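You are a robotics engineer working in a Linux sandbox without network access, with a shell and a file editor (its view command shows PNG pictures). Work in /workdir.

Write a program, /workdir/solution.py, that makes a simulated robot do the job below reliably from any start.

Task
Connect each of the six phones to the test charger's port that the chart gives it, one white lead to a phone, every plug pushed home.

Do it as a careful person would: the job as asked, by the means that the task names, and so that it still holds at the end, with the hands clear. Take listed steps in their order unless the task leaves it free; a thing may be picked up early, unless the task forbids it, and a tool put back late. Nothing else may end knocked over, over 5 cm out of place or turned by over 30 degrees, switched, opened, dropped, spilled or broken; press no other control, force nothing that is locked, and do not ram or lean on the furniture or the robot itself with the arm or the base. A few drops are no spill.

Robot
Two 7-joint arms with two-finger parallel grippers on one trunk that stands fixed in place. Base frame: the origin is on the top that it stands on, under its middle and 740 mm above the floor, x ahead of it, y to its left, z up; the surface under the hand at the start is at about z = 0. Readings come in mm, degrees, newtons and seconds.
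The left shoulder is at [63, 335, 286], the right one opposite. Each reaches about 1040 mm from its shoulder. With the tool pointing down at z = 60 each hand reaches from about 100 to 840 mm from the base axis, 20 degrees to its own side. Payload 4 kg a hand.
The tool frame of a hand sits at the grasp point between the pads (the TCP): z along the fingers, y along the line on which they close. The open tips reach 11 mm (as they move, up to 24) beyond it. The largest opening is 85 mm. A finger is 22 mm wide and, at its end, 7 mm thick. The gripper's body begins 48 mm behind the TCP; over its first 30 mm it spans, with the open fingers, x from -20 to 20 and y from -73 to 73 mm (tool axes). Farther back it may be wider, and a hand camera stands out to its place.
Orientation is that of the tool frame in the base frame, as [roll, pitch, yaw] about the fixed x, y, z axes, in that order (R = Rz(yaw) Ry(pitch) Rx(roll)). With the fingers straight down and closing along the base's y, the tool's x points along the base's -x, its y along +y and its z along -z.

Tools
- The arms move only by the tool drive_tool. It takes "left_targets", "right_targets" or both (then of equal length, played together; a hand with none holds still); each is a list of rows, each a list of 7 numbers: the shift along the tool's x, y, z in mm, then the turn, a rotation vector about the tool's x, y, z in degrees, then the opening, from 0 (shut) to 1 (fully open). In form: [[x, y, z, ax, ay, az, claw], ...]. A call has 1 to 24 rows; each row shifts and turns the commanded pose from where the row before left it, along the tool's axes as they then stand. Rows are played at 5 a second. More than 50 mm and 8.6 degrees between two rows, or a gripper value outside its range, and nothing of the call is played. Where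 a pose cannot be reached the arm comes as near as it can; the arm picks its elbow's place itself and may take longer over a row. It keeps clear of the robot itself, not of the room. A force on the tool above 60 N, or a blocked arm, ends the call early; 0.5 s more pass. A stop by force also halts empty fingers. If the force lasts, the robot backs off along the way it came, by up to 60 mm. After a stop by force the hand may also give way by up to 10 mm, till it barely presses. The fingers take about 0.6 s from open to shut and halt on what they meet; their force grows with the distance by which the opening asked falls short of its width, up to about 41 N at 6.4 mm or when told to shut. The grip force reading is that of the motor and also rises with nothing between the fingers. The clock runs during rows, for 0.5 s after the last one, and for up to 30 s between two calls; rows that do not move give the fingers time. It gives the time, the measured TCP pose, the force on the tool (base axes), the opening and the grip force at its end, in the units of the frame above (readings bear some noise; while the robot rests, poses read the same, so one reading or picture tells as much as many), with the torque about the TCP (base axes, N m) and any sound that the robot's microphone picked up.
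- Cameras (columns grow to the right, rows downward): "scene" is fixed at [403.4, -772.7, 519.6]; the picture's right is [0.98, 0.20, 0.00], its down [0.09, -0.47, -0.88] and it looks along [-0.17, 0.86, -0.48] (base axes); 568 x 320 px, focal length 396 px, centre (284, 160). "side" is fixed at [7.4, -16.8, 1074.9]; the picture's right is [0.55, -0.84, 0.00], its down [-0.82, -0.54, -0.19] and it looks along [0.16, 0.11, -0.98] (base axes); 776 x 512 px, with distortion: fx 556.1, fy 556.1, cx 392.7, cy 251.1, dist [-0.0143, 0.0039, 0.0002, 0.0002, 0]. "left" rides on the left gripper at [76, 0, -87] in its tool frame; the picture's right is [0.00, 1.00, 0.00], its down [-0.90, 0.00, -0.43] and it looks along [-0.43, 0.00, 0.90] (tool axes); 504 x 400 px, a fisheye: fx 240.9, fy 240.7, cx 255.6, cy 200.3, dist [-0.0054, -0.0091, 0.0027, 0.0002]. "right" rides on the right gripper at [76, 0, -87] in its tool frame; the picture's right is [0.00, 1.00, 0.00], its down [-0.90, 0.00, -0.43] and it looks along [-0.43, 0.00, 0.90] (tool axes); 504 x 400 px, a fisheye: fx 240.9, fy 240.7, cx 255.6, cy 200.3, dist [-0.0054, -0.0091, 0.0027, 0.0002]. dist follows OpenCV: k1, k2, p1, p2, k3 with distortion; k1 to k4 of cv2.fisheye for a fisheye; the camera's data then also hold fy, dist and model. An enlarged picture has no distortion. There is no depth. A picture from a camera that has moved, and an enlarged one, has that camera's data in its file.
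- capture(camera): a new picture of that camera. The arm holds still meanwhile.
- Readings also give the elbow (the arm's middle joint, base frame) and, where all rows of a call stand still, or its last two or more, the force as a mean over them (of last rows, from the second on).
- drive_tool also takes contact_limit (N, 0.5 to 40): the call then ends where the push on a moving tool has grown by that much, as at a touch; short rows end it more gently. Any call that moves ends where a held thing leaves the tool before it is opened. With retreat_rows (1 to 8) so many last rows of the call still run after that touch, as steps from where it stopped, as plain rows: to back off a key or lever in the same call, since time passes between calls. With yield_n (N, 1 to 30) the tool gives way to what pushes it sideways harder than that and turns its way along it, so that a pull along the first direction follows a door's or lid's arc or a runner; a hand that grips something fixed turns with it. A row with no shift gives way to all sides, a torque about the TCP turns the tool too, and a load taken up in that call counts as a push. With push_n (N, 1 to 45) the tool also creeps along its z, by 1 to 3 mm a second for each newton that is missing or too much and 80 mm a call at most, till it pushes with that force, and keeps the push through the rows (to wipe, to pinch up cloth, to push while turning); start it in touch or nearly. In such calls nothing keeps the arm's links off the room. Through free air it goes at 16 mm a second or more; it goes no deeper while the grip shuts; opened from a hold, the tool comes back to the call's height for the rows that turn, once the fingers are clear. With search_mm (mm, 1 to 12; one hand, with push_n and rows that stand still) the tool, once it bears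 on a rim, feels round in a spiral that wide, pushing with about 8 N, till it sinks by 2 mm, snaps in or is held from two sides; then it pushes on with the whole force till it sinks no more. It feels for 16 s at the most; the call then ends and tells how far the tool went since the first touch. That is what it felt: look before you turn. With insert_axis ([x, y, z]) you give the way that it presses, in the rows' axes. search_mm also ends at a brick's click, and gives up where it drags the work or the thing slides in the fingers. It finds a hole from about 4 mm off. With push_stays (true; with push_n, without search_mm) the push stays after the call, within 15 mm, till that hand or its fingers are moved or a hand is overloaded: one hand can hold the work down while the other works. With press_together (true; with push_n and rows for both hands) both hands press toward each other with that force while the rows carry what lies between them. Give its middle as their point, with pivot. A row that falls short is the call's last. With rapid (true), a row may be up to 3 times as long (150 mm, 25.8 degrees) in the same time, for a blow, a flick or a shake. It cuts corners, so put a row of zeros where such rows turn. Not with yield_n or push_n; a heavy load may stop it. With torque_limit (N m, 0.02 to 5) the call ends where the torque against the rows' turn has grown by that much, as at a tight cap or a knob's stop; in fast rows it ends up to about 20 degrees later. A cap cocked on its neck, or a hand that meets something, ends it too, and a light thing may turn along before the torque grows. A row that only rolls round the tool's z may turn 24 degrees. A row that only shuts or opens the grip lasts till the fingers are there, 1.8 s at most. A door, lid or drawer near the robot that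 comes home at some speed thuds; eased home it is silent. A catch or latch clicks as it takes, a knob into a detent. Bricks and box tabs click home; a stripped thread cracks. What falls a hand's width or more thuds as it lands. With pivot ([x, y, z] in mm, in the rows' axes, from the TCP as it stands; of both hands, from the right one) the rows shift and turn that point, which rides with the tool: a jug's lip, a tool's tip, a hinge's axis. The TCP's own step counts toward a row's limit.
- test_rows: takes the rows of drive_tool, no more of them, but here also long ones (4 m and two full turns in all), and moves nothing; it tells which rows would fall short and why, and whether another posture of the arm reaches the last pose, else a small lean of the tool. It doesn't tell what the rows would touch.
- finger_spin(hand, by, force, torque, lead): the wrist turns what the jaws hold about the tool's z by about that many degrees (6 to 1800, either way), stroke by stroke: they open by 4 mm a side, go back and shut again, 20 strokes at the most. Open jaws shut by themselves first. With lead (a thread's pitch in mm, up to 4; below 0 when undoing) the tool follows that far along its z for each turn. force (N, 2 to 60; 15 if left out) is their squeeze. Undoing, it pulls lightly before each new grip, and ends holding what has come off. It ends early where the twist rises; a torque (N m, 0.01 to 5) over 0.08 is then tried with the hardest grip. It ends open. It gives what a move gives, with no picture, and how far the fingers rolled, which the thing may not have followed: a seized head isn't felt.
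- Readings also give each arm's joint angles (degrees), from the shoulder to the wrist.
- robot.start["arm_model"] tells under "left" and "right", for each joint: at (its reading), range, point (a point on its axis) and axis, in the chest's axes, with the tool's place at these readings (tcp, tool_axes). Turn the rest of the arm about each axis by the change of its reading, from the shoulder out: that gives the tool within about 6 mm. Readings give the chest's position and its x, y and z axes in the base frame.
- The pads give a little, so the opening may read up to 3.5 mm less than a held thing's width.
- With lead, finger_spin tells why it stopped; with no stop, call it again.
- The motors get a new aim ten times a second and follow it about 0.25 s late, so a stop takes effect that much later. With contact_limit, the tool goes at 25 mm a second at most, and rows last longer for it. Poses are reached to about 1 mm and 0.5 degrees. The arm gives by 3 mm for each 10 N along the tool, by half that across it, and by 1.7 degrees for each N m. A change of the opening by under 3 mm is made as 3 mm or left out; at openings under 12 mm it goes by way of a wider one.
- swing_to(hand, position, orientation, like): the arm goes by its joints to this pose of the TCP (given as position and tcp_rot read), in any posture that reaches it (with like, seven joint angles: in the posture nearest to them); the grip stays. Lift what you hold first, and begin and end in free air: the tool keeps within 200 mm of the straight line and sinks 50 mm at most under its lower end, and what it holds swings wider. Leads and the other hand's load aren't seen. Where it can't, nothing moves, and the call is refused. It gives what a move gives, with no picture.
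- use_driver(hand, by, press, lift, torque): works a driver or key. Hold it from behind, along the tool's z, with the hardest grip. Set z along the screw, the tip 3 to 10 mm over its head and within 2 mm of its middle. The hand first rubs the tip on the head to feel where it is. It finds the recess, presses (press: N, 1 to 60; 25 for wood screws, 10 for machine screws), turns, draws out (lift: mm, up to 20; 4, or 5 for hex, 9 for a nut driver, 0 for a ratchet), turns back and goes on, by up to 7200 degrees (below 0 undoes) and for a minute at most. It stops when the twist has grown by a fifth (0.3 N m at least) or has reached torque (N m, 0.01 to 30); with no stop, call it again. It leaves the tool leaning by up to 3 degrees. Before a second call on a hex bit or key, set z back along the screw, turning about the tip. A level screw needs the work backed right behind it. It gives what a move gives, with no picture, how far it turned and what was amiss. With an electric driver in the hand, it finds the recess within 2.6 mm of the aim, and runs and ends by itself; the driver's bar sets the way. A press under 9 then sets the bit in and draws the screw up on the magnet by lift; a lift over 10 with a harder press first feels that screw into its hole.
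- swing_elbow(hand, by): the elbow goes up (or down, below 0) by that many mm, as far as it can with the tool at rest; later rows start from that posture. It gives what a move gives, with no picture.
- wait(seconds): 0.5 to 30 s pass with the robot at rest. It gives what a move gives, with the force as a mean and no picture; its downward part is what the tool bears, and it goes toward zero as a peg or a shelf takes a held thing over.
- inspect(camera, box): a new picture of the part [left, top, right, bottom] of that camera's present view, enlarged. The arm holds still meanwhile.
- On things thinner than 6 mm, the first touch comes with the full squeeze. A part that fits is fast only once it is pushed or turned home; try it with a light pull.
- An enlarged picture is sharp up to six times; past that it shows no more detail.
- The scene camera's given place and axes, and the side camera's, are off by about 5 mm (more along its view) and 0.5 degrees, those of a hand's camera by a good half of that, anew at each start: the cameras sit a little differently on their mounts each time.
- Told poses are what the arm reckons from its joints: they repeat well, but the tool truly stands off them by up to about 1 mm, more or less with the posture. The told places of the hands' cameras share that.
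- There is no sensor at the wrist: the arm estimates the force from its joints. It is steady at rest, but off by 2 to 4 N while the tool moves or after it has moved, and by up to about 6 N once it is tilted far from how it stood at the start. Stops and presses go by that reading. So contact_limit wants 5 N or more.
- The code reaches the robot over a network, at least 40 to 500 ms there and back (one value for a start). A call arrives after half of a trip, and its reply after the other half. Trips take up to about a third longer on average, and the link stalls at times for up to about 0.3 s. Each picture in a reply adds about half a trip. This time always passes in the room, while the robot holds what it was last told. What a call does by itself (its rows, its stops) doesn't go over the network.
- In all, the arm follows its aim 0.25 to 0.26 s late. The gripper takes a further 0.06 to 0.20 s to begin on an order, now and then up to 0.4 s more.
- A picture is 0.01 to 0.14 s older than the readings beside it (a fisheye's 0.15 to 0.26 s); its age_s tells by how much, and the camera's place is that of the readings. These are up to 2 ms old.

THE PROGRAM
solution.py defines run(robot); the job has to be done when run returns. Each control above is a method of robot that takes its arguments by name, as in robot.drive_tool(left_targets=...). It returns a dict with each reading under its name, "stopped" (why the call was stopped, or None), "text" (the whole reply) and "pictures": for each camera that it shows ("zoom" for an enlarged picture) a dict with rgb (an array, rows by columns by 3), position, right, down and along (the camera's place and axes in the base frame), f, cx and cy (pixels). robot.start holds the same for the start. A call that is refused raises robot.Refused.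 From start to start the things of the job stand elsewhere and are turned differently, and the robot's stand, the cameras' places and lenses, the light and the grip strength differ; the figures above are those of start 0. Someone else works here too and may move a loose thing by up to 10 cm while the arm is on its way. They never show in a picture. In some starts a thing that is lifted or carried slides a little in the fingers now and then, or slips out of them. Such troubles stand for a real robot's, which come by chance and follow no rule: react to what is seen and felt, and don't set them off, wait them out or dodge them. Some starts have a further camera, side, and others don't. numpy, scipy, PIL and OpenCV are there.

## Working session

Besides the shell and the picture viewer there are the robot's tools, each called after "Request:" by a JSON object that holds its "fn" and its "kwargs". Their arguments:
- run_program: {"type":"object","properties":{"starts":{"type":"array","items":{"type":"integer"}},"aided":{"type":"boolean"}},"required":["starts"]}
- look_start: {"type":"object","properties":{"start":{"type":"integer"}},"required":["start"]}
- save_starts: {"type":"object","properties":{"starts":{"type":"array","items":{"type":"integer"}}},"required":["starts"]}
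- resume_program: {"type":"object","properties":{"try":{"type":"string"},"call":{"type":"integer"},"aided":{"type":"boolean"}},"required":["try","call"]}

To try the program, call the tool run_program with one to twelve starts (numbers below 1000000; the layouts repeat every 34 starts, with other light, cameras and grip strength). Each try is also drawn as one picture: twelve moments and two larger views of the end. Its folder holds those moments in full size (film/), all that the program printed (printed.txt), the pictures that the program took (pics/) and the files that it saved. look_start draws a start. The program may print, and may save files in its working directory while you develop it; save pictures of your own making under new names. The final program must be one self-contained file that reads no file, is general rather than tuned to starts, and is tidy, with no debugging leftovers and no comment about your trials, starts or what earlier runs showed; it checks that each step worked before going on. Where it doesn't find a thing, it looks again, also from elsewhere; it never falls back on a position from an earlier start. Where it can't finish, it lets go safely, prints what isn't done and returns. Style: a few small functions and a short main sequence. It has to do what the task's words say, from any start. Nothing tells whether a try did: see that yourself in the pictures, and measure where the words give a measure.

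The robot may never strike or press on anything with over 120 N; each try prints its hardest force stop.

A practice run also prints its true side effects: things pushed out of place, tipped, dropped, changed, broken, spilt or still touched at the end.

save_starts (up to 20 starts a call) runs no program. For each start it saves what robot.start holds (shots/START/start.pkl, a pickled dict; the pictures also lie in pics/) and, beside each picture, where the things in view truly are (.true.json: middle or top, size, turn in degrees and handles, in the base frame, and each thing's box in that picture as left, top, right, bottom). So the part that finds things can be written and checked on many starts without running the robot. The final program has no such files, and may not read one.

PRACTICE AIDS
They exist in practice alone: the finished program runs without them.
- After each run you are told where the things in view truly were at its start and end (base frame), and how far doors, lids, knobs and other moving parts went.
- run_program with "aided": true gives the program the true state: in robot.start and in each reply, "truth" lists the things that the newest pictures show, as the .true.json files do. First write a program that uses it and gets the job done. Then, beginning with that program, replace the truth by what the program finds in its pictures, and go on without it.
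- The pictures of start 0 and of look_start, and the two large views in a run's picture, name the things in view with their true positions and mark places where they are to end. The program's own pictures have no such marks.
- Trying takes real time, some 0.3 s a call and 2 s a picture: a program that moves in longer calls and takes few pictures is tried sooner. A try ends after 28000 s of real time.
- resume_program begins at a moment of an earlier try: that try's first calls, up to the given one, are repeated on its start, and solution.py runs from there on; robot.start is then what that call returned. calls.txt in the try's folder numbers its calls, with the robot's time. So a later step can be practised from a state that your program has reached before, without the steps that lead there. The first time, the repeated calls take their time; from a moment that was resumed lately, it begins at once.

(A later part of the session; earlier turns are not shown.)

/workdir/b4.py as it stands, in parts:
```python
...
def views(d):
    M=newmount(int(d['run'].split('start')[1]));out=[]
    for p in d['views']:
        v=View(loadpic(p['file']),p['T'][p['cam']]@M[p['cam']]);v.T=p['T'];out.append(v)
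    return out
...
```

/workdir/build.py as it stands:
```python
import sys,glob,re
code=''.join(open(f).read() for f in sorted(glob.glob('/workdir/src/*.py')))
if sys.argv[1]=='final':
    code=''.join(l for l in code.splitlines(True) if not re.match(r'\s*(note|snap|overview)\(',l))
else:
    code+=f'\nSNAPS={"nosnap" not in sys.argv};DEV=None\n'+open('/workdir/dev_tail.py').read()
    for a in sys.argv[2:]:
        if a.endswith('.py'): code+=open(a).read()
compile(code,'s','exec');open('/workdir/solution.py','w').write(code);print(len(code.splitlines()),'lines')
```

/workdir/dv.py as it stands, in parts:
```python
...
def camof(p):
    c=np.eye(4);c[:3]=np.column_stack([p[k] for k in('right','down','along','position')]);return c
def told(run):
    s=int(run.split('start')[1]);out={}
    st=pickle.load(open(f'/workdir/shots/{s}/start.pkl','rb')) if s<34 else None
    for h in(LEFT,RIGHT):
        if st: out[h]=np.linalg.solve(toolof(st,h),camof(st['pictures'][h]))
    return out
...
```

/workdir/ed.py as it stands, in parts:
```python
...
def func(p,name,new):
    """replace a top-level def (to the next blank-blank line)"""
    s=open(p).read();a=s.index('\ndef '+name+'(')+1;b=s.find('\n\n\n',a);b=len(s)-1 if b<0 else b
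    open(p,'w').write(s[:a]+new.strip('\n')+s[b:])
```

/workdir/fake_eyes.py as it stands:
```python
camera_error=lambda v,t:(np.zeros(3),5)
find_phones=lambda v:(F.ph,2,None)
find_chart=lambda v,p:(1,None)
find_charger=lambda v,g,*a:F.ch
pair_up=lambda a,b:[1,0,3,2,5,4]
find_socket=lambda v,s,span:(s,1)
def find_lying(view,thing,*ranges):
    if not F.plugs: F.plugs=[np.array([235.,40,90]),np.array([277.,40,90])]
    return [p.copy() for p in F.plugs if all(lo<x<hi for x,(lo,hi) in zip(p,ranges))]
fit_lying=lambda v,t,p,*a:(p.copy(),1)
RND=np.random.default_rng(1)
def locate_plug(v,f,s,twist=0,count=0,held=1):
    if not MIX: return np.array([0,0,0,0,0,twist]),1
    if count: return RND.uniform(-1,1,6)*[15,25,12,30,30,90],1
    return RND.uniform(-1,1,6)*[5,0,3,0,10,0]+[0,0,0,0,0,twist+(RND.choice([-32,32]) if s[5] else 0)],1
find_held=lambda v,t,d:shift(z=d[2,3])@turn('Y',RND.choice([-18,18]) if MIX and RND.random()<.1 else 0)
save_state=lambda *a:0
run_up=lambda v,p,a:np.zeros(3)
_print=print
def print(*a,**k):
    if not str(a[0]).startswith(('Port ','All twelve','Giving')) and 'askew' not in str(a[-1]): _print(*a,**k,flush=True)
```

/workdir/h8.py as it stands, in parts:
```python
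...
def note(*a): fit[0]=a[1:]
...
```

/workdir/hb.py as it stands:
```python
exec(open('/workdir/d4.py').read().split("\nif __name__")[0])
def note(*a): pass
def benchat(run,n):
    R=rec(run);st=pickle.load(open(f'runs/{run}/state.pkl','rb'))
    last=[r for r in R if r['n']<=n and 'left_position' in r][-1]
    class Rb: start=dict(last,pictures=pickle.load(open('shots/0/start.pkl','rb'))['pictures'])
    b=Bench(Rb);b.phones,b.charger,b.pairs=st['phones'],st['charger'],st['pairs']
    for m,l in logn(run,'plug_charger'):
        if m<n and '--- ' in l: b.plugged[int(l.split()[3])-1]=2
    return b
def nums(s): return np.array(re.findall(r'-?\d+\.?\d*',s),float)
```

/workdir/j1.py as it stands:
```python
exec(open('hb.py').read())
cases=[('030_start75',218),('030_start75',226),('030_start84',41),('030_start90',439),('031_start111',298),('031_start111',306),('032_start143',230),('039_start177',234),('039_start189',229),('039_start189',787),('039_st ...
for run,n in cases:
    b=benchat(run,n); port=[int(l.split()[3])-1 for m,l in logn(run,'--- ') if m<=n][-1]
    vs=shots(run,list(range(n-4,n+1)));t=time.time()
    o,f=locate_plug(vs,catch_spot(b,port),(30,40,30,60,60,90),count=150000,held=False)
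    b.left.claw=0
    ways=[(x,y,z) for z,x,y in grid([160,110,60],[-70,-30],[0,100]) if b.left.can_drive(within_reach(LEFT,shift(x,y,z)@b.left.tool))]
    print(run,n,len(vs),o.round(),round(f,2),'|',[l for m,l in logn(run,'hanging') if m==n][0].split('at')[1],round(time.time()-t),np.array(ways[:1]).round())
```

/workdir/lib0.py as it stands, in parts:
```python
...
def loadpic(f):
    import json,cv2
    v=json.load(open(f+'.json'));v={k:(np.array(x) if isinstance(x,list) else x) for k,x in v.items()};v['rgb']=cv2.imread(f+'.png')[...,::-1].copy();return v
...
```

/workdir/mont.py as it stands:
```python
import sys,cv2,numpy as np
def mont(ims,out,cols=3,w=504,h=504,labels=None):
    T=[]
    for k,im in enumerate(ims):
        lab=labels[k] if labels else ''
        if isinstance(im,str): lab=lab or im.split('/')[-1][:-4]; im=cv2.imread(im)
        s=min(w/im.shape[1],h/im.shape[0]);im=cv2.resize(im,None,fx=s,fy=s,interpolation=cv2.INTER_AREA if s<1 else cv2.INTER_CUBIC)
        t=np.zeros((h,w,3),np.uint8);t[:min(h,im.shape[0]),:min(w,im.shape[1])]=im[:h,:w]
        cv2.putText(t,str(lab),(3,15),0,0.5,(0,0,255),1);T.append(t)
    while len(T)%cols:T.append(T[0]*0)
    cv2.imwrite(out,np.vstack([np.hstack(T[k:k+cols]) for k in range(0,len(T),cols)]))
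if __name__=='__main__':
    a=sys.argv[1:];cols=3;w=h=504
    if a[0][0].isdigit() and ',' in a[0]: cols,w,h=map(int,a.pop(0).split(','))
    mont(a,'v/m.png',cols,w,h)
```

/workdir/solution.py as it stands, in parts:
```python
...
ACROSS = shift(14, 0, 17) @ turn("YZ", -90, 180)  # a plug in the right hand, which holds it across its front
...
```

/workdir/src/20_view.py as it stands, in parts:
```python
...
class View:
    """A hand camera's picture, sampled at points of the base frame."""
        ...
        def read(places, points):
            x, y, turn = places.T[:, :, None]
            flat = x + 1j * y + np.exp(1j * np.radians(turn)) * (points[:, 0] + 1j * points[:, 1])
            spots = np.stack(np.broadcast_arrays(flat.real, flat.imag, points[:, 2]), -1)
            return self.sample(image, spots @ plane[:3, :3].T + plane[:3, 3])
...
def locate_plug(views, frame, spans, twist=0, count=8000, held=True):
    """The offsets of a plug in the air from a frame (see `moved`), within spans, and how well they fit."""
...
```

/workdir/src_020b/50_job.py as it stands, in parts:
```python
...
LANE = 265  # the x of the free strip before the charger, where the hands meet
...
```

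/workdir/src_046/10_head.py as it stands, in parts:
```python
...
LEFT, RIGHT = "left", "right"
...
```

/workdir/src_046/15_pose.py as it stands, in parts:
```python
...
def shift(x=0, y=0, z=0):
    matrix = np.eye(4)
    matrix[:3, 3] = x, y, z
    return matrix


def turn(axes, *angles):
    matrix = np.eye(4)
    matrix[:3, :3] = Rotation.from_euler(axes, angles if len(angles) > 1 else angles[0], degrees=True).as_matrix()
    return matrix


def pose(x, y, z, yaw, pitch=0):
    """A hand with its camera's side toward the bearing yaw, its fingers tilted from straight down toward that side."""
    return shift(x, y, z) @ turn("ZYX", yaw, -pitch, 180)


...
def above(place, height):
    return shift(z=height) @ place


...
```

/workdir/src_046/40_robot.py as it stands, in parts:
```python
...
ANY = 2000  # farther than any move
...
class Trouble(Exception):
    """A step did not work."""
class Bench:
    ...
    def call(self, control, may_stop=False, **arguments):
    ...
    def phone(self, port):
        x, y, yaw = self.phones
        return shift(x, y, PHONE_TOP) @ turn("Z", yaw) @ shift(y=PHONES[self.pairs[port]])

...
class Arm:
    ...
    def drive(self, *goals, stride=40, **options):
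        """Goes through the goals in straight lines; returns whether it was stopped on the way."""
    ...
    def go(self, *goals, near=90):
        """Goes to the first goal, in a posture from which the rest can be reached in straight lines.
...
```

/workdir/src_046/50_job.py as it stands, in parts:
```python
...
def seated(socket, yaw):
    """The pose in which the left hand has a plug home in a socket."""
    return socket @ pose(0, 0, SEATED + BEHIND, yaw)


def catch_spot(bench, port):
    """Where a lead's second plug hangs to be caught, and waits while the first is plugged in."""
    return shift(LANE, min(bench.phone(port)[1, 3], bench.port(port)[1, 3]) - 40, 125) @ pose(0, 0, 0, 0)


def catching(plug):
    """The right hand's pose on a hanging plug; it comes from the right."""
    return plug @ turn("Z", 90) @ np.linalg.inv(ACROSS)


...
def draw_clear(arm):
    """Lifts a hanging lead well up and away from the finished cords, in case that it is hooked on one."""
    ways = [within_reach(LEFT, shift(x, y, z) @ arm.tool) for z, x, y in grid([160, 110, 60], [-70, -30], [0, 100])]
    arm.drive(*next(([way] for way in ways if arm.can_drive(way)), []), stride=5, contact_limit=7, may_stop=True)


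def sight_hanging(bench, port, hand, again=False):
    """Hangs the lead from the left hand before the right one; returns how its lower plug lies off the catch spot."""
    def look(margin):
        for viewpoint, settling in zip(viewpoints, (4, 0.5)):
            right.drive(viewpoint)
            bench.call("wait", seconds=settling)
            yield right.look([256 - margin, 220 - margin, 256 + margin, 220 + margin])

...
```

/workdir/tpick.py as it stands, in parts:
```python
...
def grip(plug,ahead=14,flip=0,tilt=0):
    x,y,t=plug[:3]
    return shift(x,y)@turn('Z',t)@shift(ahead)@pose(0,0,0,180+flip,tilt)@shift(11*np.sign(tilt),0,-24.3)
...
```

View /workdir/v/m.png

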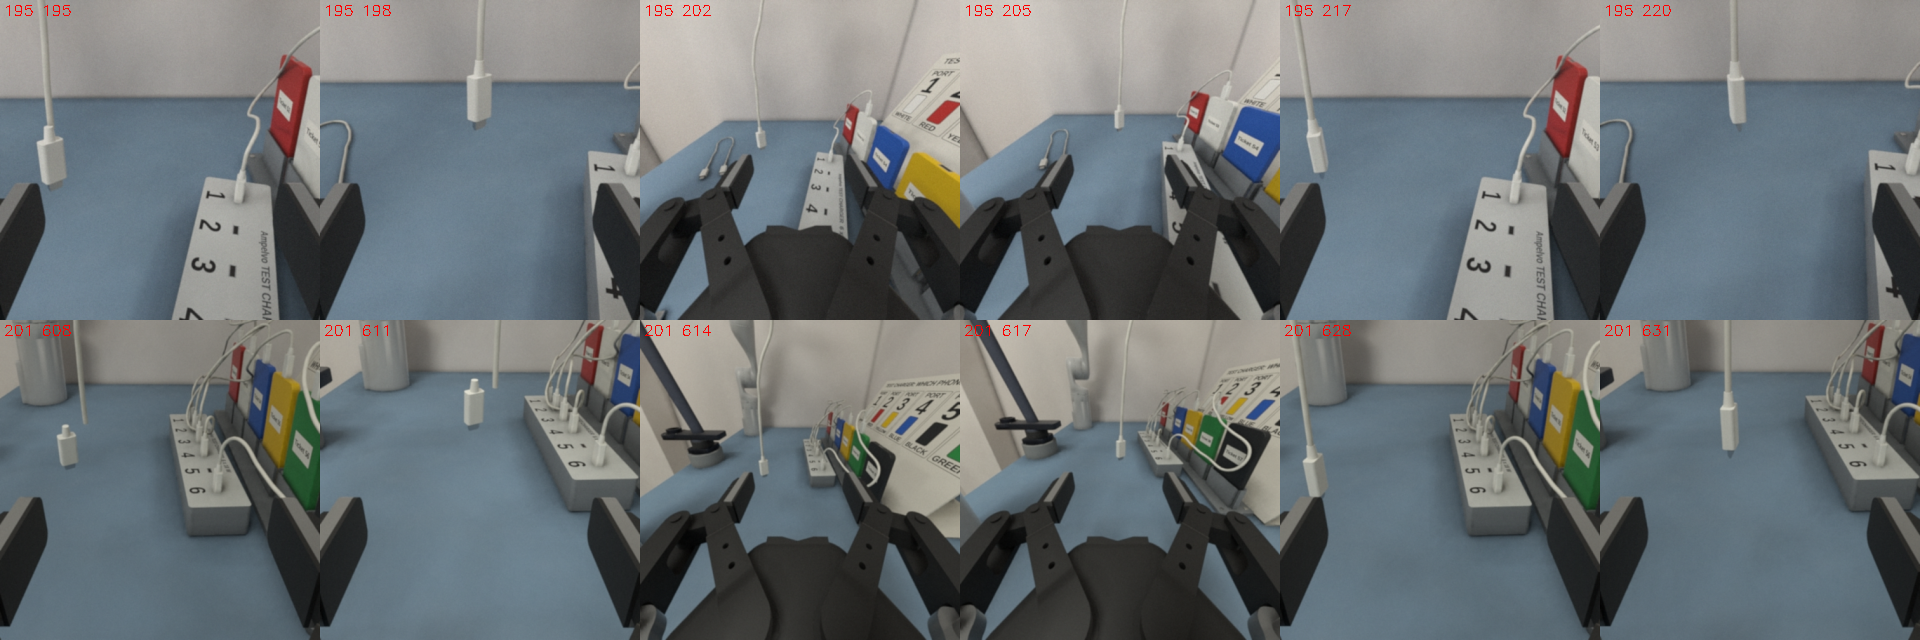

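```bash
cd /workdir && cat > j2.py <<'E'
exec(open('dv.py').read())
def V(s,n):
    p=loadpic(f'runs/046_start{s}/pics/{n}_zoom'); return View(p,camof(p))
for s,pairs in ((195,[(195,198),(202,205),(217,220)]),(201,[(608,611),(614,617),(628,631)])):
    for a,b in pairs:
        vs=[V(s,a),V(s,b)]
        cam=camof(vs[1].picture)
        # spot from the second viewpoint
        mount=told('x_start0')[RIGHT]
        tool=cam@np.linalg.inv(mount); grip=tool@np.linalg.inv(shift(10,0,-55)); spot=grip@ACROSS@turn('Z',-90)
        out=[]
        for spans,c in (((22,35,18,15,15,90),20000),((30,40,30,60,60,90),150000),((90,80,100,50,50,90),500000)):
            o,f=locate_plug(vs,spot,spans,count=c,held=False);out.append(f'{o.round()} {f:.2f}')
        print(s,a,spot[:3,3].round(),*out)
E
python3 j2.py
```

```text
195 195 [265. 420. 125.] [ -0.  13. -15.   0.  -1.  22.] 0.58 [ -0.  12. -15. -10.  -1.  29.] 0.59 [ -0.  12. -15. -10.  -1.  29.] 0.59
195 202 [266. 420. 125.] [ -0. -11. -10.   2.  -1.  52.] 0.47 [ -0. -11. -10.   3.  -1.  54.] 0.47 [ -0. -12. -10.   3.  -1.  49.] 0.47
195 217 [265. 420. 125.] [-12.  -8.  -9.   0.   1. -13.] 0.79 [-12.  -7.  -9.  -0.   1. -13.] 0.79 [-12.  -8.  -9.   1.   1. -13.] 0.79
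201 608 [ 266. -243.  125.] [ -3. -35.  -9.  15.  -4.  26.] 0.53 [ -3. -36.  -8.  18.  -4.  26.] 0.54 [ -4. -38.  -7.  18.  -3.  25.] 0.55
201 614 [ 265. -243.  125.] [  2. -16.   6.   1.  -0.  64.] 0.52 [  2. -16.   6.   2.  -1.  63.] 0.52 [  2. -16.   6.   1.  -0.  61.] 0.52
201 628 [ 265. -244.  126.] [-17. -13.  -2.   0.   0.   6.] 0.80 [-17. -13.  -2.   1.   0.   6.] 0.80 [-17. -13.  -2.   0.   0.   6.] 0.80
```

```bash
cd /workdir && sed -i "s/(30,40,30,60,60,90),count=150000/(45,55,55,60,60,90),count=500000/; /b.left.claw=0/d; /ways=\[/d; s/,np.array(ways\[:1\]).round())/)/" j1.py && sed -i "s/('039_start171',55)\]/('039_start171',55),('043_start183',1006),('043_start183',1073),('043_start183',1223),('037_start145',458),('037_start145',521)]/" j1.py && timeout 570 python3 j1.py 2>&1 | cut -c1-200
```

```text
(no output)
```

```bash
cd /workdir && (python3 -u j1.py > j1.out 2>&1; echo done >> j1.out) & sleep 575; cut -c1-170 /workdir/j1.out
```

```text
030_start75 218 2 [ 10. -25. -17.   3. -33. -85.] 0.74 |  [9.6 -25.3 -17.0 3.4 -32.6 -79.4] 0.74 37
030_start75 226 2 [ -3.   0.   1.  29. -16. -24.] 0.72 |  [-3.4 0.10 0.95 29.2 -16.0 -23.2] 0.72 23
030_start84 41 2 [ -1.  -2. -10.  16.  -4. -15.] 0.73 |  [-1.17 -1.6 -10.4 16.3 -4.0 -15.3] 0.73 32
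030_start90 439 2 [ -2.  -0.  -1.  28.  -4. -10.] 0.78 |  [-2.5 0.09 -0.73 28.0 -3.8 -9.5] 0.78 32
031_start111 298 2 [  4. -20.  -9.  34.  18.  68.] 0.67 |  [3.3 -20.1 -9.6 32.2 19.5 -90.0] 0.59 29
031_start111 306 2 [  0.   1.   0.  -2.  37. -34.] 0.85 |  [0.34 1.17 0.26 -1.45 35.9 -34.5] 0.85 29
032_start143 230 2 [  1.  -0.  -0.  28. -18. -29.] 0.71 |  [1.05 -0.47 0.03 28.2 -17.8 -29.1] 0.71 29
039_start177 234 2 [  1.   1.   1.  28. -16. -24.] 0.73 |  [-1.8 -5.9 3.9 37.7 -9.7 13.8] 0.59 24
039_start189 229 2 [  2. -12. -16.  15. -14. -82.] 0.7 |  [1.6 -12.3 -15.6 15.6 -14.1 -82.0] 0.70 24
039_start189 787 2 [  1.  -5. -20.  41.  38. -85.] 0.73 |  [1.04 -4.9 -20.3 40.7 37.9 -84.4] 0.73 33
039_start189 795 2 [ 14.   8.  13. -39.  35.  19.] 0.85 |  [14.4 7.2 13.6 -39.5 34.8 19.1] 0.85 24
043_start183 597 2 [-35.  23. -55. -23.   6. -17.] 0.36 |  [78.0 46.6 -34.5 59.2 8.4 -82.4] 0.51 33
043_start183 608 2 [-35.  21. -55. -24.   7. -18.] 0.36 |  [77.8 -69.5 -19.8 -60.0 -20.4 8.4] 0.51 30
037_start145 437 2 [40. 39. 54. 33.  6. 26.] 0.45 |  [72.8 -25.4 -38.2 -39.8 -7.8 2.1] 0.60 30
037_start145 445 2 [-36. -11.  55.  54. -17. -48.] 0.47 |  [71.9 -22.5 -39.4 -39.6 -7.7 2.3] 0.60 31
039_start171 55 2 [ 28. -49.  55.  49.   4. -26.] 0.62 |  [10.1 -22.7 -12.1 2.3 0.98 61.7] 0.63 24
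043_start183 1006 2 [ 45.  37. -50.  60.  23.  84.] 0.35 |  [76.4 27.8 -26.8 60.0 5.4 -45.9] 0.55 29
043_start183 1073 2 [ 39. -51. -43.  60. -57.  82.] 0.41 |  [76.2 27.1 -26.7 60.0 4.7 -46.1] 0.60 31
043_start183 1223 2 [  4. -19. -13.  49.  26. -82.] 0.51 |  [70.1 -59.0 -17.5 60.0 0.40 12.1] 0.56 32
```

```bash
cd /workdir && pkill -f j1.py; python3 - <<'E'
from ed import sub, func
p='src/50_job.py'
func(p,'sight_hanging','''def sight_hanging(bench, port, hand, again=False):
    """Hangs the lead from the left hand before the right one; returns how its lower plug lies off the catch spot."""
    left, right, spot = bench.left, bench.right, catch_spot(bench, port)
    home, grip = seated(bench.phone(port), 0), catching(spot)
    viewpoints = [grip @ shift(45, 60, -60), grip @ shift(10, 0, -55)]
    if again:
        right.drive(right.tool @ shift(z=-60))
    else:
        right.go(pose(LANE + 60, min(spot[1, 3], 160) - 200, 260, 90, 90), *viewpoints, grip, grip @ shift(z=-180))
    left.go(hand, shift(-60, 0, 60) @ home, above(home, 30), home, near=ANY if again else 90)
    right.claw, views = 1, []
    for viewpoint, settling in zip(viewpoints, (4, 0.5)):
        right.drive(viewpoint)
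        bench.call("wait", seconds=settling)
        views.append(right.look([156, 120, 356, 320]))
    offsets, fit = locate_plug(views, spot, (22, 35, 18, 15, 15, 90), count=20000, held=False)
    if fit < 0.6 or abs(offsets[3:5]).max() > 14:
        offsets, fit = locate_plug(views, spot, (45, 55, 50, 60, 60, 90), count=500000, held=False)
    note("hanging at", offsets, fit)
    if fit < 0.58:
        right.drive(right.tool @ shift(z=-60))
        draw_clear(left)
        raise Trouble("the hanging plug was not seen")
    return offsets
''')
E
grep -H "left the tool" runs/0[234]*_start*/log.txt | grep TROUBLE | sed -E 's/runs.//; s/.log.txt: */ /; s/stopped in row [0-9]+//; s/: the held.*//' | awk '{print $1,$2,$5,$6,$7,$8}' | tr '\n' ';'; echo; grep -l regain runs/0[234]*_start*/log.txt | tr '\n' ' '
```

```text
020_start13 409 6 pass_first_plug stopped (right;020_start9 455 6 pass_first_plug (right hand);020_start9 456 6 plug_phone (right hand);021_start25 23 1 take_lead (left hand);021_start9 410 5 pass_first_plug stopped (right;024_start23 426 6 pass_back (left hand);026_start12 24 1 take_lead (right hand);026_start27 23 1 take_lead (right hand);026_start28 288 3 take_lead (right hand);026_start29 24 1 take_lead (right hand);028_start35 305 3 take_lead (right hand);028_start40 22 1 take_lead (right hand);028_start43 23 1 take_lead (right hand);031_start111 115 2 take_lead (right hand);031_start111 215 2 pass_first_plug (right hand);031_start111 574 6 take_lead (left hand);032_start130 351 3 plug_charger (left hand);036_start130 50 3 pass_second_plug (left hand);037_start147 655 6 take_lead (right hand);038_start165 321 3 take_lead (right hand);038_start165 580 5 take_lead (right hand);039_start181 454 3 take_lead (right hand);043_start180 118 2 take_lead (right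 hand);043_start182 406 6 take_lead (right hand);043_start183 642 5 pass_first_plug (left hand);043_start183 650 5 catch_second_plug (left hand);
runs/024_start23/log.txt runs/028_start40/log.txt runs/029_start40/log.txt runs/031_start109/log.txt runs/032_start130/log.txt runs/036_start130/log.txt 
```

```bash
cd /workdir && rm -rf src_047; cp -r src src_047; python3 build.py dev && timeout 400 python3 fake.py 3 -t 2>&1 | tail -1; python3 build.py dev; tail -2 solution.py
```

```text
1428 lines
3 [468. 394.   0.] [370. 402.  12.] 12 T 1201 cpu 102 l l lD l r r r
1428 lines
    except Exception: note(traceback.format_exc(limit=-4))
    note('END real', time.time() - T0); pickle.dump(REC, open('rec.pkl', 'wb'))
```

Request:
{"fn": "run_program", "kwargs": {"starts": [204,205,206,207,208,209,210,211,215,217,223,181181]}}

```text
start 204: the program ran to its end; ended at 1557 s after 647 calls; force stops 0; side effects: none; picture: runs/047_start204/film.png
truly, at the start (base frame, mm): white charging lead middle [184.0, 283.0, 2.0]; charging lead plug middle [154.0, 182.0, 4.0], turned -16.0 degrees; charging lead plug middle [194.0, 171.0, 4.0], turned -16.0 degrees; white charging lead middle [239.0, 362.0, 2.0]; charging lead plug middle [210.0, 256.0, 4.0], turned -4.0 degrees; charging lead plug middle [252.0, 252.0, 4.0], turned -4.0 degrees; white charging lead middle [379.0, 321.0, 2.0]; charging lead plug middle [306.0, 240.0, 4.0], turned -34.0 degrees; charging lead plug middle [341.0, 216.0, 4.0], turned -34.0 degrees; white charging lead middle [82.0, -174.0, 2.0]; charging lead plug middle [97.0, -65.0, 4.0], turned -19.0 degrees; charging lead plug middle [136.0, -79.0, 4.0], turned -19.0 degrees; white charging lead middle [217.0, -187.0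, 2.0]; charging lead plug middle [185.0, -81.0, 4.0], turned 6.0 degrees; charging lead plug middle [227.0, -77.0, 4.0], turned 6.0 degrees; white charging lead middle [316.0, -290.0, 2.0]
truly, at the end (base frame, mm): white charging lead middle [349.0, 198.0, 95.0]; charging lead plug middle [333.0, 88.0, 51.0], turned -89.0 degrees; charging lead plug middle [417.0, 245.0, 160.0], turned 90.0 degrees; white charging lead middle [378.0, 202.0, 104.0]; charging lead plug middle [334.0, 130.0, 51.0], turned -91.0 degrees; charging lead plug middle [417.0, 165.0, 159.0], turned 87.0 degrees; white charging lead middle [381.0, -21.0, 104.0]; charging lead plug middle [417.0, 5.0, 159.0], turned 93.0 degrees; charging lead plug middle [332.0, 46.0, 51.0], turned -91.0 degrees; white charging lead middle [390.0, -90.0, 100.0]; charging lead plug middle [417.0, -155.0, 159.0], turned -91.0 degrees; charging lead plug middle [330.0, -38.0, 51.0], turned 89.0 degrees; white charging lead middle [350.0, -26.0, 119.0]; charging lead plug middle [417.0, -75.0, 159.0], turned -92.0 degrees; charging lead plug middle [329.0, -81.0, 51.0], turned 89.0 degrees; white charging lead middle [378.0, 24.0, 176.0]

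start 205: the program ran to its end; ended at 1411 s after 610 calls; force stops 0; side effects: none; picture: runs/047_start205/film.png
truly, at the start (base frame, mm): white charging lead middle [167.0, 331.0, 2.0]; charging lead plug middle [169.0, 221.0, 4.0], turned 12.0 degrees; charging lead plug middle [210.0, 229.0, 4.0], turned 12.0 degrees; white charging lead middle [255.0, 413.0, 2.0]; charging lead plug middle [278.0, 306.0, 4.0], turned 23.0 degrees; charging lead plug middle [317.0, 322.0, 4.0], turned 23.0 degrees; white charging lead middle [420.0, 435.0, 2.0]; charging lead plug middle [384.0, 332.0, 4.0], turned -8.0 degrees; charging lead plug middle [426.0, 326.0, 4.0], turned -8.0 degrees; white charging lead middle [193.0, -71.0, 4.0]; charging lead plug middle [155.0, 35.0, 4.0], turned 1.0 degrees; charging lead plug middle [197.0, 36.0, 4.0], turned 1.0 degrees; white charging lead middle [223.0, -151.0, 2.0]; charging lead plug middle [157.0, -62.0, 4.0], turned 26.0 degrees; charging lead plug middle [195.0, -44.0, 4.0], turned 26.0 degrees; white charging lead middle [385.0, -246.0, 2.0]
truly, at the end (base frame, mm): white charging lead middle [405.0, 154.0, 119.0]; charging lead plug middle [371.0, 87.0, 51.0], turned -100.0 degrees; charging lead plug middle [467.0, 135.0, 159.0], turned 87.0 degrees; white charging lead middle [409.0, 271.0, 107.0]; charging lead plug middle [385.0, 170.0, 51.0], turned -97.0 degrees; charging lead plug middle [467.0, 295.0, 159.0], turned 89.0 degrees; white charging lead middle [430.0, 187.0, 101.0]; charging lead plug middle [467.0, 215.0, 159.0], turned 93.0 degrees; charging lead plug middle [392.0, 211.0, 51.0], turned -100.0 degrees; white charging lead middle [429.0, 4.0, 138.0];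 charging lead plug middle [467.0, -105.0, 159.0], turned -93.0 degrees; charging lead plug middle [364.0, 45.0, 51.0], turned 81.0 degrees; white charging lead middle [426.0, 45.0, 124.0]; charging lead plug middle [467.0, -25.0, 159.0], turned -93.0 degrees; charging lead plug middle [356.0, 4.0, 51.0], turned 81.0 degrees; white charging lead middle [437.0, 130.0, 110.0]

start 206: the program ran to its end; ended at 1803 s after 722 calls; force stops 0; side effects: none; picture: runs/047_start206/film.png
truly, at the start (base frame, mm): white charging lead middle [63.0, 153.0, 2.0]; charging lead plug middle [89.0, 46.0, 4.0], turned 24.0 degrees; charging lead plug middle [127.0, 64.0, 4.0], turned 24.0 degrees; white charging lead middle [266.0, 250.0, 2.0]; charging lead plug middle [223.0, 147.0, 4.0], turned -12.0 degrees; charging lead plug middle [264.0, 143.0, 4.0], turned -10.0 degrees; white charging lead middle [332.0, 276.0, 2.0]; charging lead plug middle [309.0, 171.0, 4.0], turned 1.0 degrees; charging lead plug middle [350.0, 166.0, 4.0], turned 5.0 degrees; white charging lead middle [167.0, -179.0, 3.0]; charging lead plug middle [92.0, -98.0, 4.0], turned 32.0 degrees; charging lead plug middle [128.0, -75.0, 4.0], turned 31.0 degrees; white charging lead middle [213.0, -222.0, 3.0]; charging lead plug middle [188.0, -115.0, 4.0], turned 3.0 degrees; charging lead plug middle [230.0, -113.0, 4.0], turned 3.0 degrees; white charging lead middle [418.0, -300.0, 2.0]
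truly, at the end (base frame, mm): white charging lead middle [384.0, -25.0, 150.0]; charging lead plug middle [467.0, -45.0, 159.0], turned 92.0 degrees; charging lead plug middle [355.0, -4.0, 51.0], turned -88.0 degrees; white charging lead middle [426.0, 87.0, 164.0]; charging lead plug middle [467.0, 195.0, 159.0], turned 93.0 degrees; charging lead plug middle [354.0, 38.0, 51.0], turned -90.0 degrees; white charging lead middle [406.0, 154.0, 121.0]; charging lead plug middle [354.0, 80.0, 51.0], turned -88.0 degrees; charging lead plug middle [467.0, 115.0, 159.0], turned 87.0 degrees; white charging lead middle [421.0, -106.0, 145.0]; charging lead plug middle [355.0, -88.0, 51.0], turned -89.0 degrees; charging lead plug middle [467.0, -205.0, 159.0], turned 88.0 degrees; white charging lead middle [417.0, -183.0, 129.0]; charging lead plug middle [356.0, -130.0, 51.0], turned 90.0 degrees; charging lead plug middle [467.0, -125.0, 159.0], turned -87.0 degrees; white charging lead middle [390.0, 49.0, 120.0]

start 207: the program ran to its end; ended at 1914 s after 691 calls; force stops 0; side effects: none; picture: runs/047_start207/film.png
truly, at the start (base frame, mm): white charging lead middle [102.0, 597.0, 2.0]; charging lead plug middle [131.0, 491.0, 4.0], turned 27.0 degrees; charging lead plug middle [169.0, 510.0, 4.0], turned 27.0 degrees; white charging lead middle [247.0, 672.0, 2.0]; charging lead plug middle [189.0, 578.0, 4.0], turned -21.0 degrees; charging lead plug middle [228.0, 563.0, 4.0], turned -21.0 degrees; white charging lead middle [344.0, 715.0, 2.0]; charging lead plug middle [386.0, 613.0, 4.0], turned 33.0 degrees; charging lead plug middle [421.0, 636.0, 4.0], turned 33.0 degrees; white charging lead middle [76.0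, 140.0, 2.0]; charging lead plug middle [126.0, 239.0, 4.0], turned -38.0 degrees; charging lead plug middle [159.0, 213.0, 4.0], turned -38.0 degrees; white charging lead middle [251.0, 88.0, 2.0]; charging lead plug middle [268.0, 197.0, 4.0], turned -20.0 degrees; charging lead plug middle [307.0, 183.0, 4.0], turned -20.0 degrees; white charging lead middle [393.0, 83.0, 2.0]
truly, at the end (base frame, mm): white charging lead middle [415.0, 465.0, 114.0]; charging lead plug middle [376.0, 380.0, 51.0], turned -78.0 degrees; charging lead plug middle [467.0, 435.0, 159.0], turned 88.0 degrees; white charging lead middle [392.0, 574.0, 116.0]; charging lead plug middle [359.0, 462.0, 51.0], turned -79.0 degrees; charging lead plug middle [467.0, 595.0, 159.0], turned 92.0 degrees; white charging lead middle [418.0, 568.0, 119.0]; charging lead plug middle [351.0, 503.0, 51.0], turned -78.0 degrees; charging lead plug middle [468.0, 515.0, 159.0], turned 87.0 degrees; white charging lead middle [408.0, 233.0, 108.0]; charging lead plug middle [384.0, 338.0, 51.0], turned 101.0 degrees; charging lead plug middle [467.0, 195.0, 159.0], turned -89.0 degrees; white charging lead middle [437.0, 348.0, 130.0]; charging lead plug middle [467.0, 275.0, 159.0], turned -93.0 degrees; charging lead plug middle [392.0, 297.0, 51.0], turned 102.0 degrees; white charging lead middle [424.0, 441.0, 132.0]

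start 208: the program ran to its end; ended at 1506 s after 598 calls; force stops 0; side effects: none; picture: runs/047_start208/film.png
truly, at the start (base frame, mm): white charging lead middle [145.0, 407.0, 2.0]; charging lead plug middle [162.0, 298.0, 4.0], turned 20.0 degrees; charging lead plug middle [202.0, 312.0, 4.0], turned 20.0 degrees; white charging lead middle [263.0, 359.0, 2.0]; charging lead plug middle [245.0, 250.0, 4.0], turned 2.0 degrees; charging lead plug middle [287.0, 252.0, 4.0], turned 2.0 degrees; white charging lead middle [417.0, 382.0, 2.0]; charging lead plug middle [383.0, 279.0, 4.0], turned -11.0 degrees; charging lead plug middle [424.0, 271.0, 4.0], turned -11.0 degrees; white charging lead middle [163.0, -148.0, 2.0]; charging lead plug middle [178.0, -39.0, 4.0], turned -19.0 degrees; charging lead plug middle [218.0, -52.0, 4.0], turned -19.0 degrees; white charging lead middle [257.0, -146.0, 2.0]; charging lead plug middle [263.0, -36.0, 4.0], turned -14.0 degrees; charging lead plug middle [304.0, -46.0, 4.0], turned -14.0 degrees; white charging lead middle [426.0, -209.0, 2.0]
truly, at the end (base frame, mm): white charging lead middle [395.0, 151.0, 109.0]; charging lead plug middle [372.0, 74.0, 51.0], turned -90.0 degrees; charging lead plug middle [467.0, 135.0, 159.0], turned 88.0 degrees; white charging lead middle [434.0, 193.0, 169.0]; charging lead plug middle [467.0, 295.0, 159.0], turned 93.0 degrees; charging lead plug middle [373.0, 158.0, 51.0], turned -91.0 degrees; white charging lead middle [430.0, 148.0, 127.0]; charging lead plug middle [467.0, 215.0, 159.0], turned 93.0 degrees; charging lead plug middle [373.0, 200.0, 51.0], turned -93.0 degrees; white charging lead middle [437.0, -16.0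, 116.0]; charging lead plug middle [467.0, -105.0, 159.0], turned -93.0 degrees; charging lead plug middle [371.0, 32.0, 51.0], turned 90.0 degrees; white charging lead middle [427.0, 43.0, 129.0]; charging lead plug middle [467.0, -25.0, 159.0], turned -93.0 degrees; charging lead plug middle [371.0, -10.0, 51.0], turned 90.0 degrees; white charging lead middle [426.0, 130.0, 131.0]

start 209: the program ran to its end; ended at 1827 s after 686 calls; force stops 0; side effects: none; picture: runs/047_start209/film.png
truly, at the start (base frame, mm): white charging lead middle [226.0, 240.0, 3.0]; charging lead plug middle [210.0, 144.0, 4.0], turned -19.0 degrees; charging lead plug middle [250.0, 130.0, 4.0], turned -19.0 degrees; white charging lead middle [172.0, 313.0, 2.0]; charging lead plug middle [168.0, 203.0, 4.0], turned 9.0 degrees; charging lead plug middle [210.0, 210.0, 4.0], turned 9.0 degrees; white charging lead middle [275.0, 326.0, 2.0]; charging lead plug middle [287.0, 216.0, 4.0], turned 18.0 degrees; charging lead plug middle [327.0, 229.0, 4.0], turned 18.0 degrees; white charging lead middle [44.0, -187.0, 2.0]; charging lead plug middle [83.0, -84.0, 4.0], turned -31.0 degrees; charging lead plug middle [119.0, -106.0, 4.0], turned -31.0 degrees; white charging lead middle [224.0, -204.0, 2.0]; charging lead plug middle [198.0, -97.0, 4.0], turned 3.0 degrees; charging lead plug middle [240.0, -95.0, 4.0], turned 3.0 degrees; white charging lead middle [394.0, -271.0, 2.0]
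truly, at the end (base frame, mm): white charging lead middle [363.0, 213.0, 102.0]; charging lead plug middle [341.0, 103.0, 51.0], turned -95.0 degrees; charging lead plug middle [417.0, 245.0, 159.0], turned 89.0 degrees; white charging lead middle [383.0, 206.0, 104.0]; charging lead plug middle [346.0, 144.0, 51.0], turned -93.0 degrees; charging lead plug middle [417.0, 165.0, 159.0], turned 87.0 degrees; white charging lead middle [356.0, 101.0, 114.0]; charging lead plug middle [333.0, 18.0, 51.0], turned -94.0 degrees; charging lead plug middle [417.0, 85.0, 159.0], turned 88.0 degrees; white charging lead middle [328.0, -98.0, 170.0]; charging lead plug middle [329.0, -23.0, 51.0], turned 83.0 degrees; charging lead plug middle [417.0, -155.0, 159.0], turned -91.0 degrees; white charging lead middle [380.0, -10.0, 126.0]; charging lead plug middle [417.0, -75.0, 159.0], turned -93.0 degrees; charging lead plug middle [324.0, -66.0, 51.0], turned 84.0 degrees; white charging lead middle [381.0, 90.0, 127.0]

start 210: the program ran to its end; ended at 1369 s after 603 calls; force stops 0; side effects: none; picture: runs/047_start210/film.png
truly, at the start (base frame, mm): white charging lead middle [105.0, 197.0, 2.0]; charging lead plug middle [135.0, 91.0, 4.0], turned 27.0 degrees; charging lead plug middle [172.0, 110.0, 4.0], turned 27.0 degrees; white charging lead middle [250.0, 272.0, 2.0]; charging lead plug middle [209.0, 170.0, 4.0], turned -11.0 degrees; charging lead plug middle [251.0, 162.0, 4.0], turned -11.0 degrees; white charging lead middle [340.0, 347.0, 2.0]; charging lead plug middle [365.0, 240.0, 4.0], turned 25.0 degrees; charging lead plug middle [403.0, 257.0, 4.0], turned 25.0 degrees; white charging lead middle [208.0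, -231.0, 2.0]; charging lead plug middle [156.0, -134.0, 4.0], turned 17.0 degrees; charging lead plug middle [196.0, -121.0, 4.0], turned 17.0 degrees; white charging lead middle [296.0, -250.0, 2.0]; charging lead plug middle [285.0, -140.0, 4.0], turned -5.0 degrees; charging lead plug middle [327.0, -144.0, 4.0], turned -5.0 degrees; white charging lead middle [387.0, -248.0, 2.0]
truly, at the end (base frame, mm): white charging lead middle [385.0, 106.0, 122.0]; charging lead plug middle [369.0, 26.0, 51.0], turned -82.0 degrees; charging lead plug middle [467.0, 85.0, 159.0], turned 88.0 degrees; white charging lead middle [427.0, 142.0, 166.0]; charging lead plug middle [467.0, 245.0, 159.0], turned 93.0 degrees; charging lead plug middle [359.0, 110.0, 51.0], turned -83.0 degrees; white charging lead middle [425.0, 107.0, 118.0]; charging lead plug middle [467.0, 165.0, 159.0], turned 93.0 degrees; charging lead plug middle [353.0, 152.0, 51.0], turned -84.0 degrees; white charging lead middle [395.0, -117.0, 117.0]; charging lead plug middle [375.0, -15.0, 51.0], turned 98.0 degrees; charging lead plug middle [467.0, -155.0, 159.0], turned -89.0 degrees; white charging lead middle [425.0, -119.0, 123.0]; charging lead plug middle [381.0, -57.0, 51.0], turned 97.0 degrees; charging lead plug middle [467.0, -75.0, 159.0], turned -87.0 degrees; white charging lead middle [424.0, 87.0, 128.0]

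start 211: the program ran to its end; ended at 1437 s after 621 calls; force stops 0; side effects: none; picture: runs/047_start211/film.png
truly, at the start (base frame, mm): white charging lead middle [184.0, 178.0, 2.0]; charging lead plug middle [116.0, 91.0, 4.0], turned -27.0 degrees; charging lead plug middle [154.0, 72.0, 4.0], turned -27.0 degrees; white charging lead middle [285.0, 163.0, 4.0]; charging lead plug middle [226.0, 69.0, 4.0], turned 11.0 degrees; charging lead plug middle [267.0, 77.0, 4.0], turned 11.0 degrees; white charging lead middle [337.0, 237.0, 2.0]; charging lead plug middle [253.0, 165.0, 4.0], turned -39.0 degrees; charging lead plug middle [286.0, 139.0, 4.0], turned -39.0 degrees; white charging lead middle [224.0, -227.0, 2.0]; charging lead plug middle [191.0, -122.0, 4.0], turned 7.0 degrees; charging lead plug middle [233.0, -117.0, 4.0], turned 7.0 degrees; white charging lead middle [319.0, -232.0, 2.0]; charging lead plug middle [282.0, -128.0, 4.0], turned 8.0 degrees; charging lead plug middle [324.0, -122.0, 4.0], turned 8.0 degrees; white charging lead middle [405.0, -317.0, 2.0]
truly, at the end (base frame, mm): white charging lead middle [406.0, 37.0, 100.0]; charging lead plug middle [391.0, -36.0, 51.0], turned -88.0 degrees; charging lead plug middle [467.0, 35.0, 159.0], turned 88.0 degrees; white charging lead middle [434.0, 91.0, 162.0]; charging lead plug middle [467.0, 195.0, 159.0], turned 93.0 degrees; charging lead plug middle [387.0, 48.0, 51.0], turned -85.0 degrees; white charging lead middle [421.0, 163.0, 123.0]; charging lead plug middle [385.0, 90.0, 51.0], turned -85.0 degrees; charging lead plug middle [467.0, 115.0, 159.0], turned 87.0 degrees; white charging lead middle [444.0, -119.0, 116.0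]; charging lead plug middle [467.0, -205.0, 159.0], turned -92.0 degrees; charging lead plug middle [393.0, -78.0, 51.0], turned 93.0 degrees; white charging lead middle [436.0, -59.0, 127.0]; charging lead plug middle [467.0, -125.0, 159.0], turned -93.0 degrees; charging lead plug middle [395.0, -120.0, 51.0], turned 94.0 degrees; white charging lead middle [435.0, 41.0, 149.0]

start 215: the program ran to its end; ended at 875 s after 308 calls; force stops 0; side effects: none; picture: runs/047_start215/film.png
truly, at the start (base frame, mm): white charging lead middle [123.0, 542.0, 2.0]; charging lead plug middle [118.0, 432.0, 4.0], turned 8.0 degrees; charging lead plug middle [159.0, 439.0, 4.0], turned 8.0 degrees; white charging lead middle [221.0, 515.0, 2.0]; charging lead plug middle [201.0, 407.0, 4.0], turned 0.0 degrees; charging lead plug middle [243.0, 407.0, 4.0], turned 0.0 degrees; white charging lead middle [427.0, 613.0, 2.0]; charging lead plug middle [372.0, 518.0, 4.0], turned -19.0 degrees; charging lead plug middle [411.0, 504.0, 4.0], turned -19.0 degrees; white charging lead middle [284.0, -54.0, 3.0]; charging lead plug middle [261.0, 47.0, 4.0], turned 0.0 degrees; charging lead plug middle [303.0, 46.0, 4.0], turned 0.0 degrees; white charging lead middle [222.0, 29.0, 2.0]; charging lead plug middle [190.0, 135.0, 4.0], turned 6.0 degrees; charging lead plug middle [232.0, 139.0, 4.0], turned 6.0 degrees; white charging lead middle [389.0, -44.0, 2.0]
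truly, at the end (base frame, mm): white charging lead middle [202.0, 424.0, 4.0]; charging lead plug middle [83.0, 395.0, 4.0], turned -49.0 degrees; charging lead plug middle [209.0, 288.0, 4.0], turned -6.0 degrees; white charging lead middle [219.0, 378.0, 2.0]; charging lead plug middle [132.0, 327.0, 4.0], turned -31.0 degrees; charging lead plug middle [175.0, 260.0, 4.0], turned -31.0 degrees; white charging lead middle [379.0, 379.0, 172.0]; charging lead plug middle [467.0, 415.0, 159.0], turned 93.0 degrees; charging lead plug middle [357.0, 414.0, 51.0], turned -90.0 degrees; white charging lead middle [283.0, -55.0, 3.0]; charging lead plug middle [262.0, 46.0, 4.0], turned 2.0 degrees; charging lead plug middle [303.0, 46.0, 4.0], turned -2.0 degrees; white charging lead middle [203.0, 9.0, 2.0]; charging lead plug middle [190.0, 132.0, 4.0], turned 4.0 degrees; charging lead plug middle [250.0, 95.0, 4.0], turned -2.0 degrees; white charging lead middle [390.0, 477.0, 87.0]

start 217: the program ran to its end; ended at 1585 s after 666 calls; force stops 0; side effects: none; picture: runs/047_start217/film.png
truly, at the start (base frame, mm): white charging lead middle [222.0, 432.0, 2.0]; charging lead plug middle [188.0, 327.0, 4.0], turned -7.0 degrees; charging lead plug middle [229.0, 322.0, 4.0], turned -7.0 degrees; white charging lead middle [360.0, 512.0, 3.0]; charging lead plug middle [287.0, 429.0, 4.0], turned -30.0 degrees; charging lead plug middle [323.0, 409.0, 4.0], turned -29.0 degrees; white charging lead middle [419.0, 540.0, 3.0]; charging lead plug middle [381.0, 438.0, 4.0], turned -11.0 degrees; charging lead plug middle [414.0, 430.0, 4.0], turned -12.0 degrees; white charging lead middle [140.0, -121.0, 2.0]; charging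 lead plug middle [188.0, -22.0, 4.0], turned -37.0 degrees; charging lead plug middle [222.0, -47.0, 4.0], turned -37.0 degrees; white charging lead middle [265.0, -7.0, 3.0]; charging lead plug middle [201.0, 83.0, 4.0], turned 24.0 degrees; charging lead plug middle [240.0, 100.0, 4.0], turned 24.0 degrees; white charging lead middle [308.0, -107.0, 2.0]
truly, at the end (base frame, mm): white charging lead middle [389.0, 231.0, 109.0]; charging lead plug middle [389.0, 158.0, 51.0], turned -82.0 degrees; charging lead plug middle [464.0, 234.0, 159.0], turned 90.0 degrees; white charging lead middle [378.0, 339.0, 161.0]; charging lead plug middle [467.0, 395.0, 159.0], turned 92.0 degrees; charging lead plug middle [380.0, 242.0, 51.0], turned -84.0 degrees; white charging lead middle [397.0, 258.0, 129.0]; charging lead plug middle [467.0, 315.0, 159.0], turned 93.0 degrees; charging lead plug middle [375.0, 284.0, 51.0], turned -84.0 degrees; white charging lead middle [440.0, 83.0, 116.0]; charging lead plug middle [467.0, -5.0, 159.0], turned -92.0 degrees; charging lead plug middle [394.0, 117.0, 51.0], turned 98.0 degrees; white charging lead middle [441.0, 50.0, 101.0]; charging lead plug middle [398.0, 75.0, 51.0], turned 94.0 degrees; charging lead plug middle [467.0, 75.0, 159.0], turned 93.0 degrees; white charging lead middle [429.0, 123.0, 114.0]

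start 223: the program ran to its end; ended at 2225 s after 782 calls; force stops 0; side effects: none; picture: runs/047_start223/film.png
truly, at the start (base frame, mm): white charging lead middle [241.0, 167.0, 3.0]; charging lead plug middle [276.0, 61.0, 4.0], turned 30.0 degrees; charging lead plug middle [312.0, 84.0, 4.0], turned 27.0 degrees; white charging lead middle [262.0, 208.0, 4.0]; charging lead plug middle [180.0, 138.0, 4.0], turned -37.0 degrees; charging lead plug middle [211.0, 109.0, 4.0], turned -38.0 degrees; white charging lead middle [302.0, 272.0, 3.0]; charging lead plug middle [308.0, 161.0, 4.0], turned 12.0 degrees; charging lead plug middle [344.0, 173.0, 4.0], turned 14.0 degrees; white charging lead middle [227.0, -264.0, 3.0]; charging lead plug middle [171.0, -165.0, 4.0], turned 23.0 degrees; charging lead plug middle [211.0, -160.0, 4.0], turned 26.0 degrees; white charging lead middle [230.0, -191.0, 14.0]; charging lead plug middle [213.0, -86.0, 7.0], turned -145.0 degrees; charging lead plug middle [255.0, -87.0, 7.0], turned 124.0 degrees; white charging lead middle [436.0, -316.0, 2.0]
truly, at the end (base frame, mm): white charging lead middle [405.0, 53.0, 109.0]; charging lead plug middle [390.0, -29.0, 51.0], turned -88.0 degrees; charging lead plug middle [467.0, 35.0, 159.0], turned 88.0 degrees; white charging lead middle [402.0, 164.0, 114.0]; charging lead plug middle [389.0, 55.0, 51.0], turned -86.0 degrees; charging lead plug middle [467.0, 195.0, 159.0], turned 90.0 degrees; white charging lead middle [426.0, 166.0, 124.0]; charging lead plug middle [388.0, 97.0, 51.0], turned -87.0 degrees; charging lead plug middle [467.0, 115.0, 159.0], turned 87.0 degrees; white charging lead middle [432.0, -176.0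, 126.0]; charging lead plug middle [392.0, -113.0, 51.0], turned 90.0 degrees; charging lead plug middle [467.0, -125.0, 159.0], turned -87.0 degrees; white charging lead middle [442.0, 49.0, 143.0]; charging lead plug middle [390.0, 13.0, 51.0], turned -88.0 degrees; charging lead plug middle [467.0, -45.0, 159.0], turned -91.0 degrees; white charging lead middle [410.0, -140.0, 109.0]

start 181181: the program ran to its end; ended at 1537 s after 639 calls; force stops 0; side effects: none; picture: runs/047_start181181/film.png
truly, at the start (base frame, mm): white charging lead middle [108.0, 198.0, 2.0]; charging lead plug middle [117.0, 89.0, 4.0], turned 16.0 degrees; charging lead plug middle [158.0, 100.0, 4.0], turned 16.0 degrees; white charging lead middle [277.0, 158.0, 2.0]; charging lead plug middle [227.0, 60.0, 4.0], turned -16.0 degrees; charging lead plug middle [267.0, 49.0, 4.0], turned -16.0 degrees; white charging lead middle [412.0, 297.0, 2.0]; charging lead plug middle [358.0, 201.0, 4.0], turned -18.0 degrees; charging lead plug middle [398.0, 188.0, 4.0], turned -18.0 degrees; white charging lead middle [171.0, -221.0, 5.0]; charging lead plug middle [86.0, -151.0, 4.0], turned 36.0 degrees; charging lead plug middle [120.0, -126.0, 4.0], turned 36.0 degrees; white charging lead middle [185.0, -290.0, 2.0]; charging lead plug middle [165.0, -182.0, 4.0], turned -1.0 degrees; charging lead plug middle [207.0, -182.0, 4.0], turned -1.0 degrees; white charging lead middle [324.0, -296.0, 2.0]
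truly, at the end (base frame, mm): white charging lead middle [389.0, 55.0, 114.0]; charging lead plug middle [372.0, -17.0, 51.0], turned -82.0 degrees; charging lead plug middle [467.0, 35.0, 159.0], turned 88.0 degrees; white charging lead middle [427.0, 95.0, 165.0]; charging lead plug middle [467.0, 195.0, 159.0], turned 93.0 degrees; charging lead plug middle [360.0, 67.0, 51.0], turned -83.0 degrees; white charging lead middle [412.0, 171.0, 126.0]; charging lead plug middle [355.0, 109.0, 51.0], turned -80.0 degrees; charging lead plug middle [467.0, 115.0, 159.0], turned 87.0 degrees; white charging lead middle [376.0, -140.0, 164.0]; charging lead plug middle [378.0, -57.0, 51.0], turned 97.0 degrees; charging lead plug middle [467.0, -205.0, 159.0], turned -91.0 degrees; white charging lead middle [430.0, -55.0, 119.0]; charging lead plug middle [467.0, -125.0, 159.0], turned -92.0 degrees; charging lead plug middle [383.0, -99.0, 51.0], turned 99.0 degrees; white charging lead middle [425.0, 44.0, 130.0]
```

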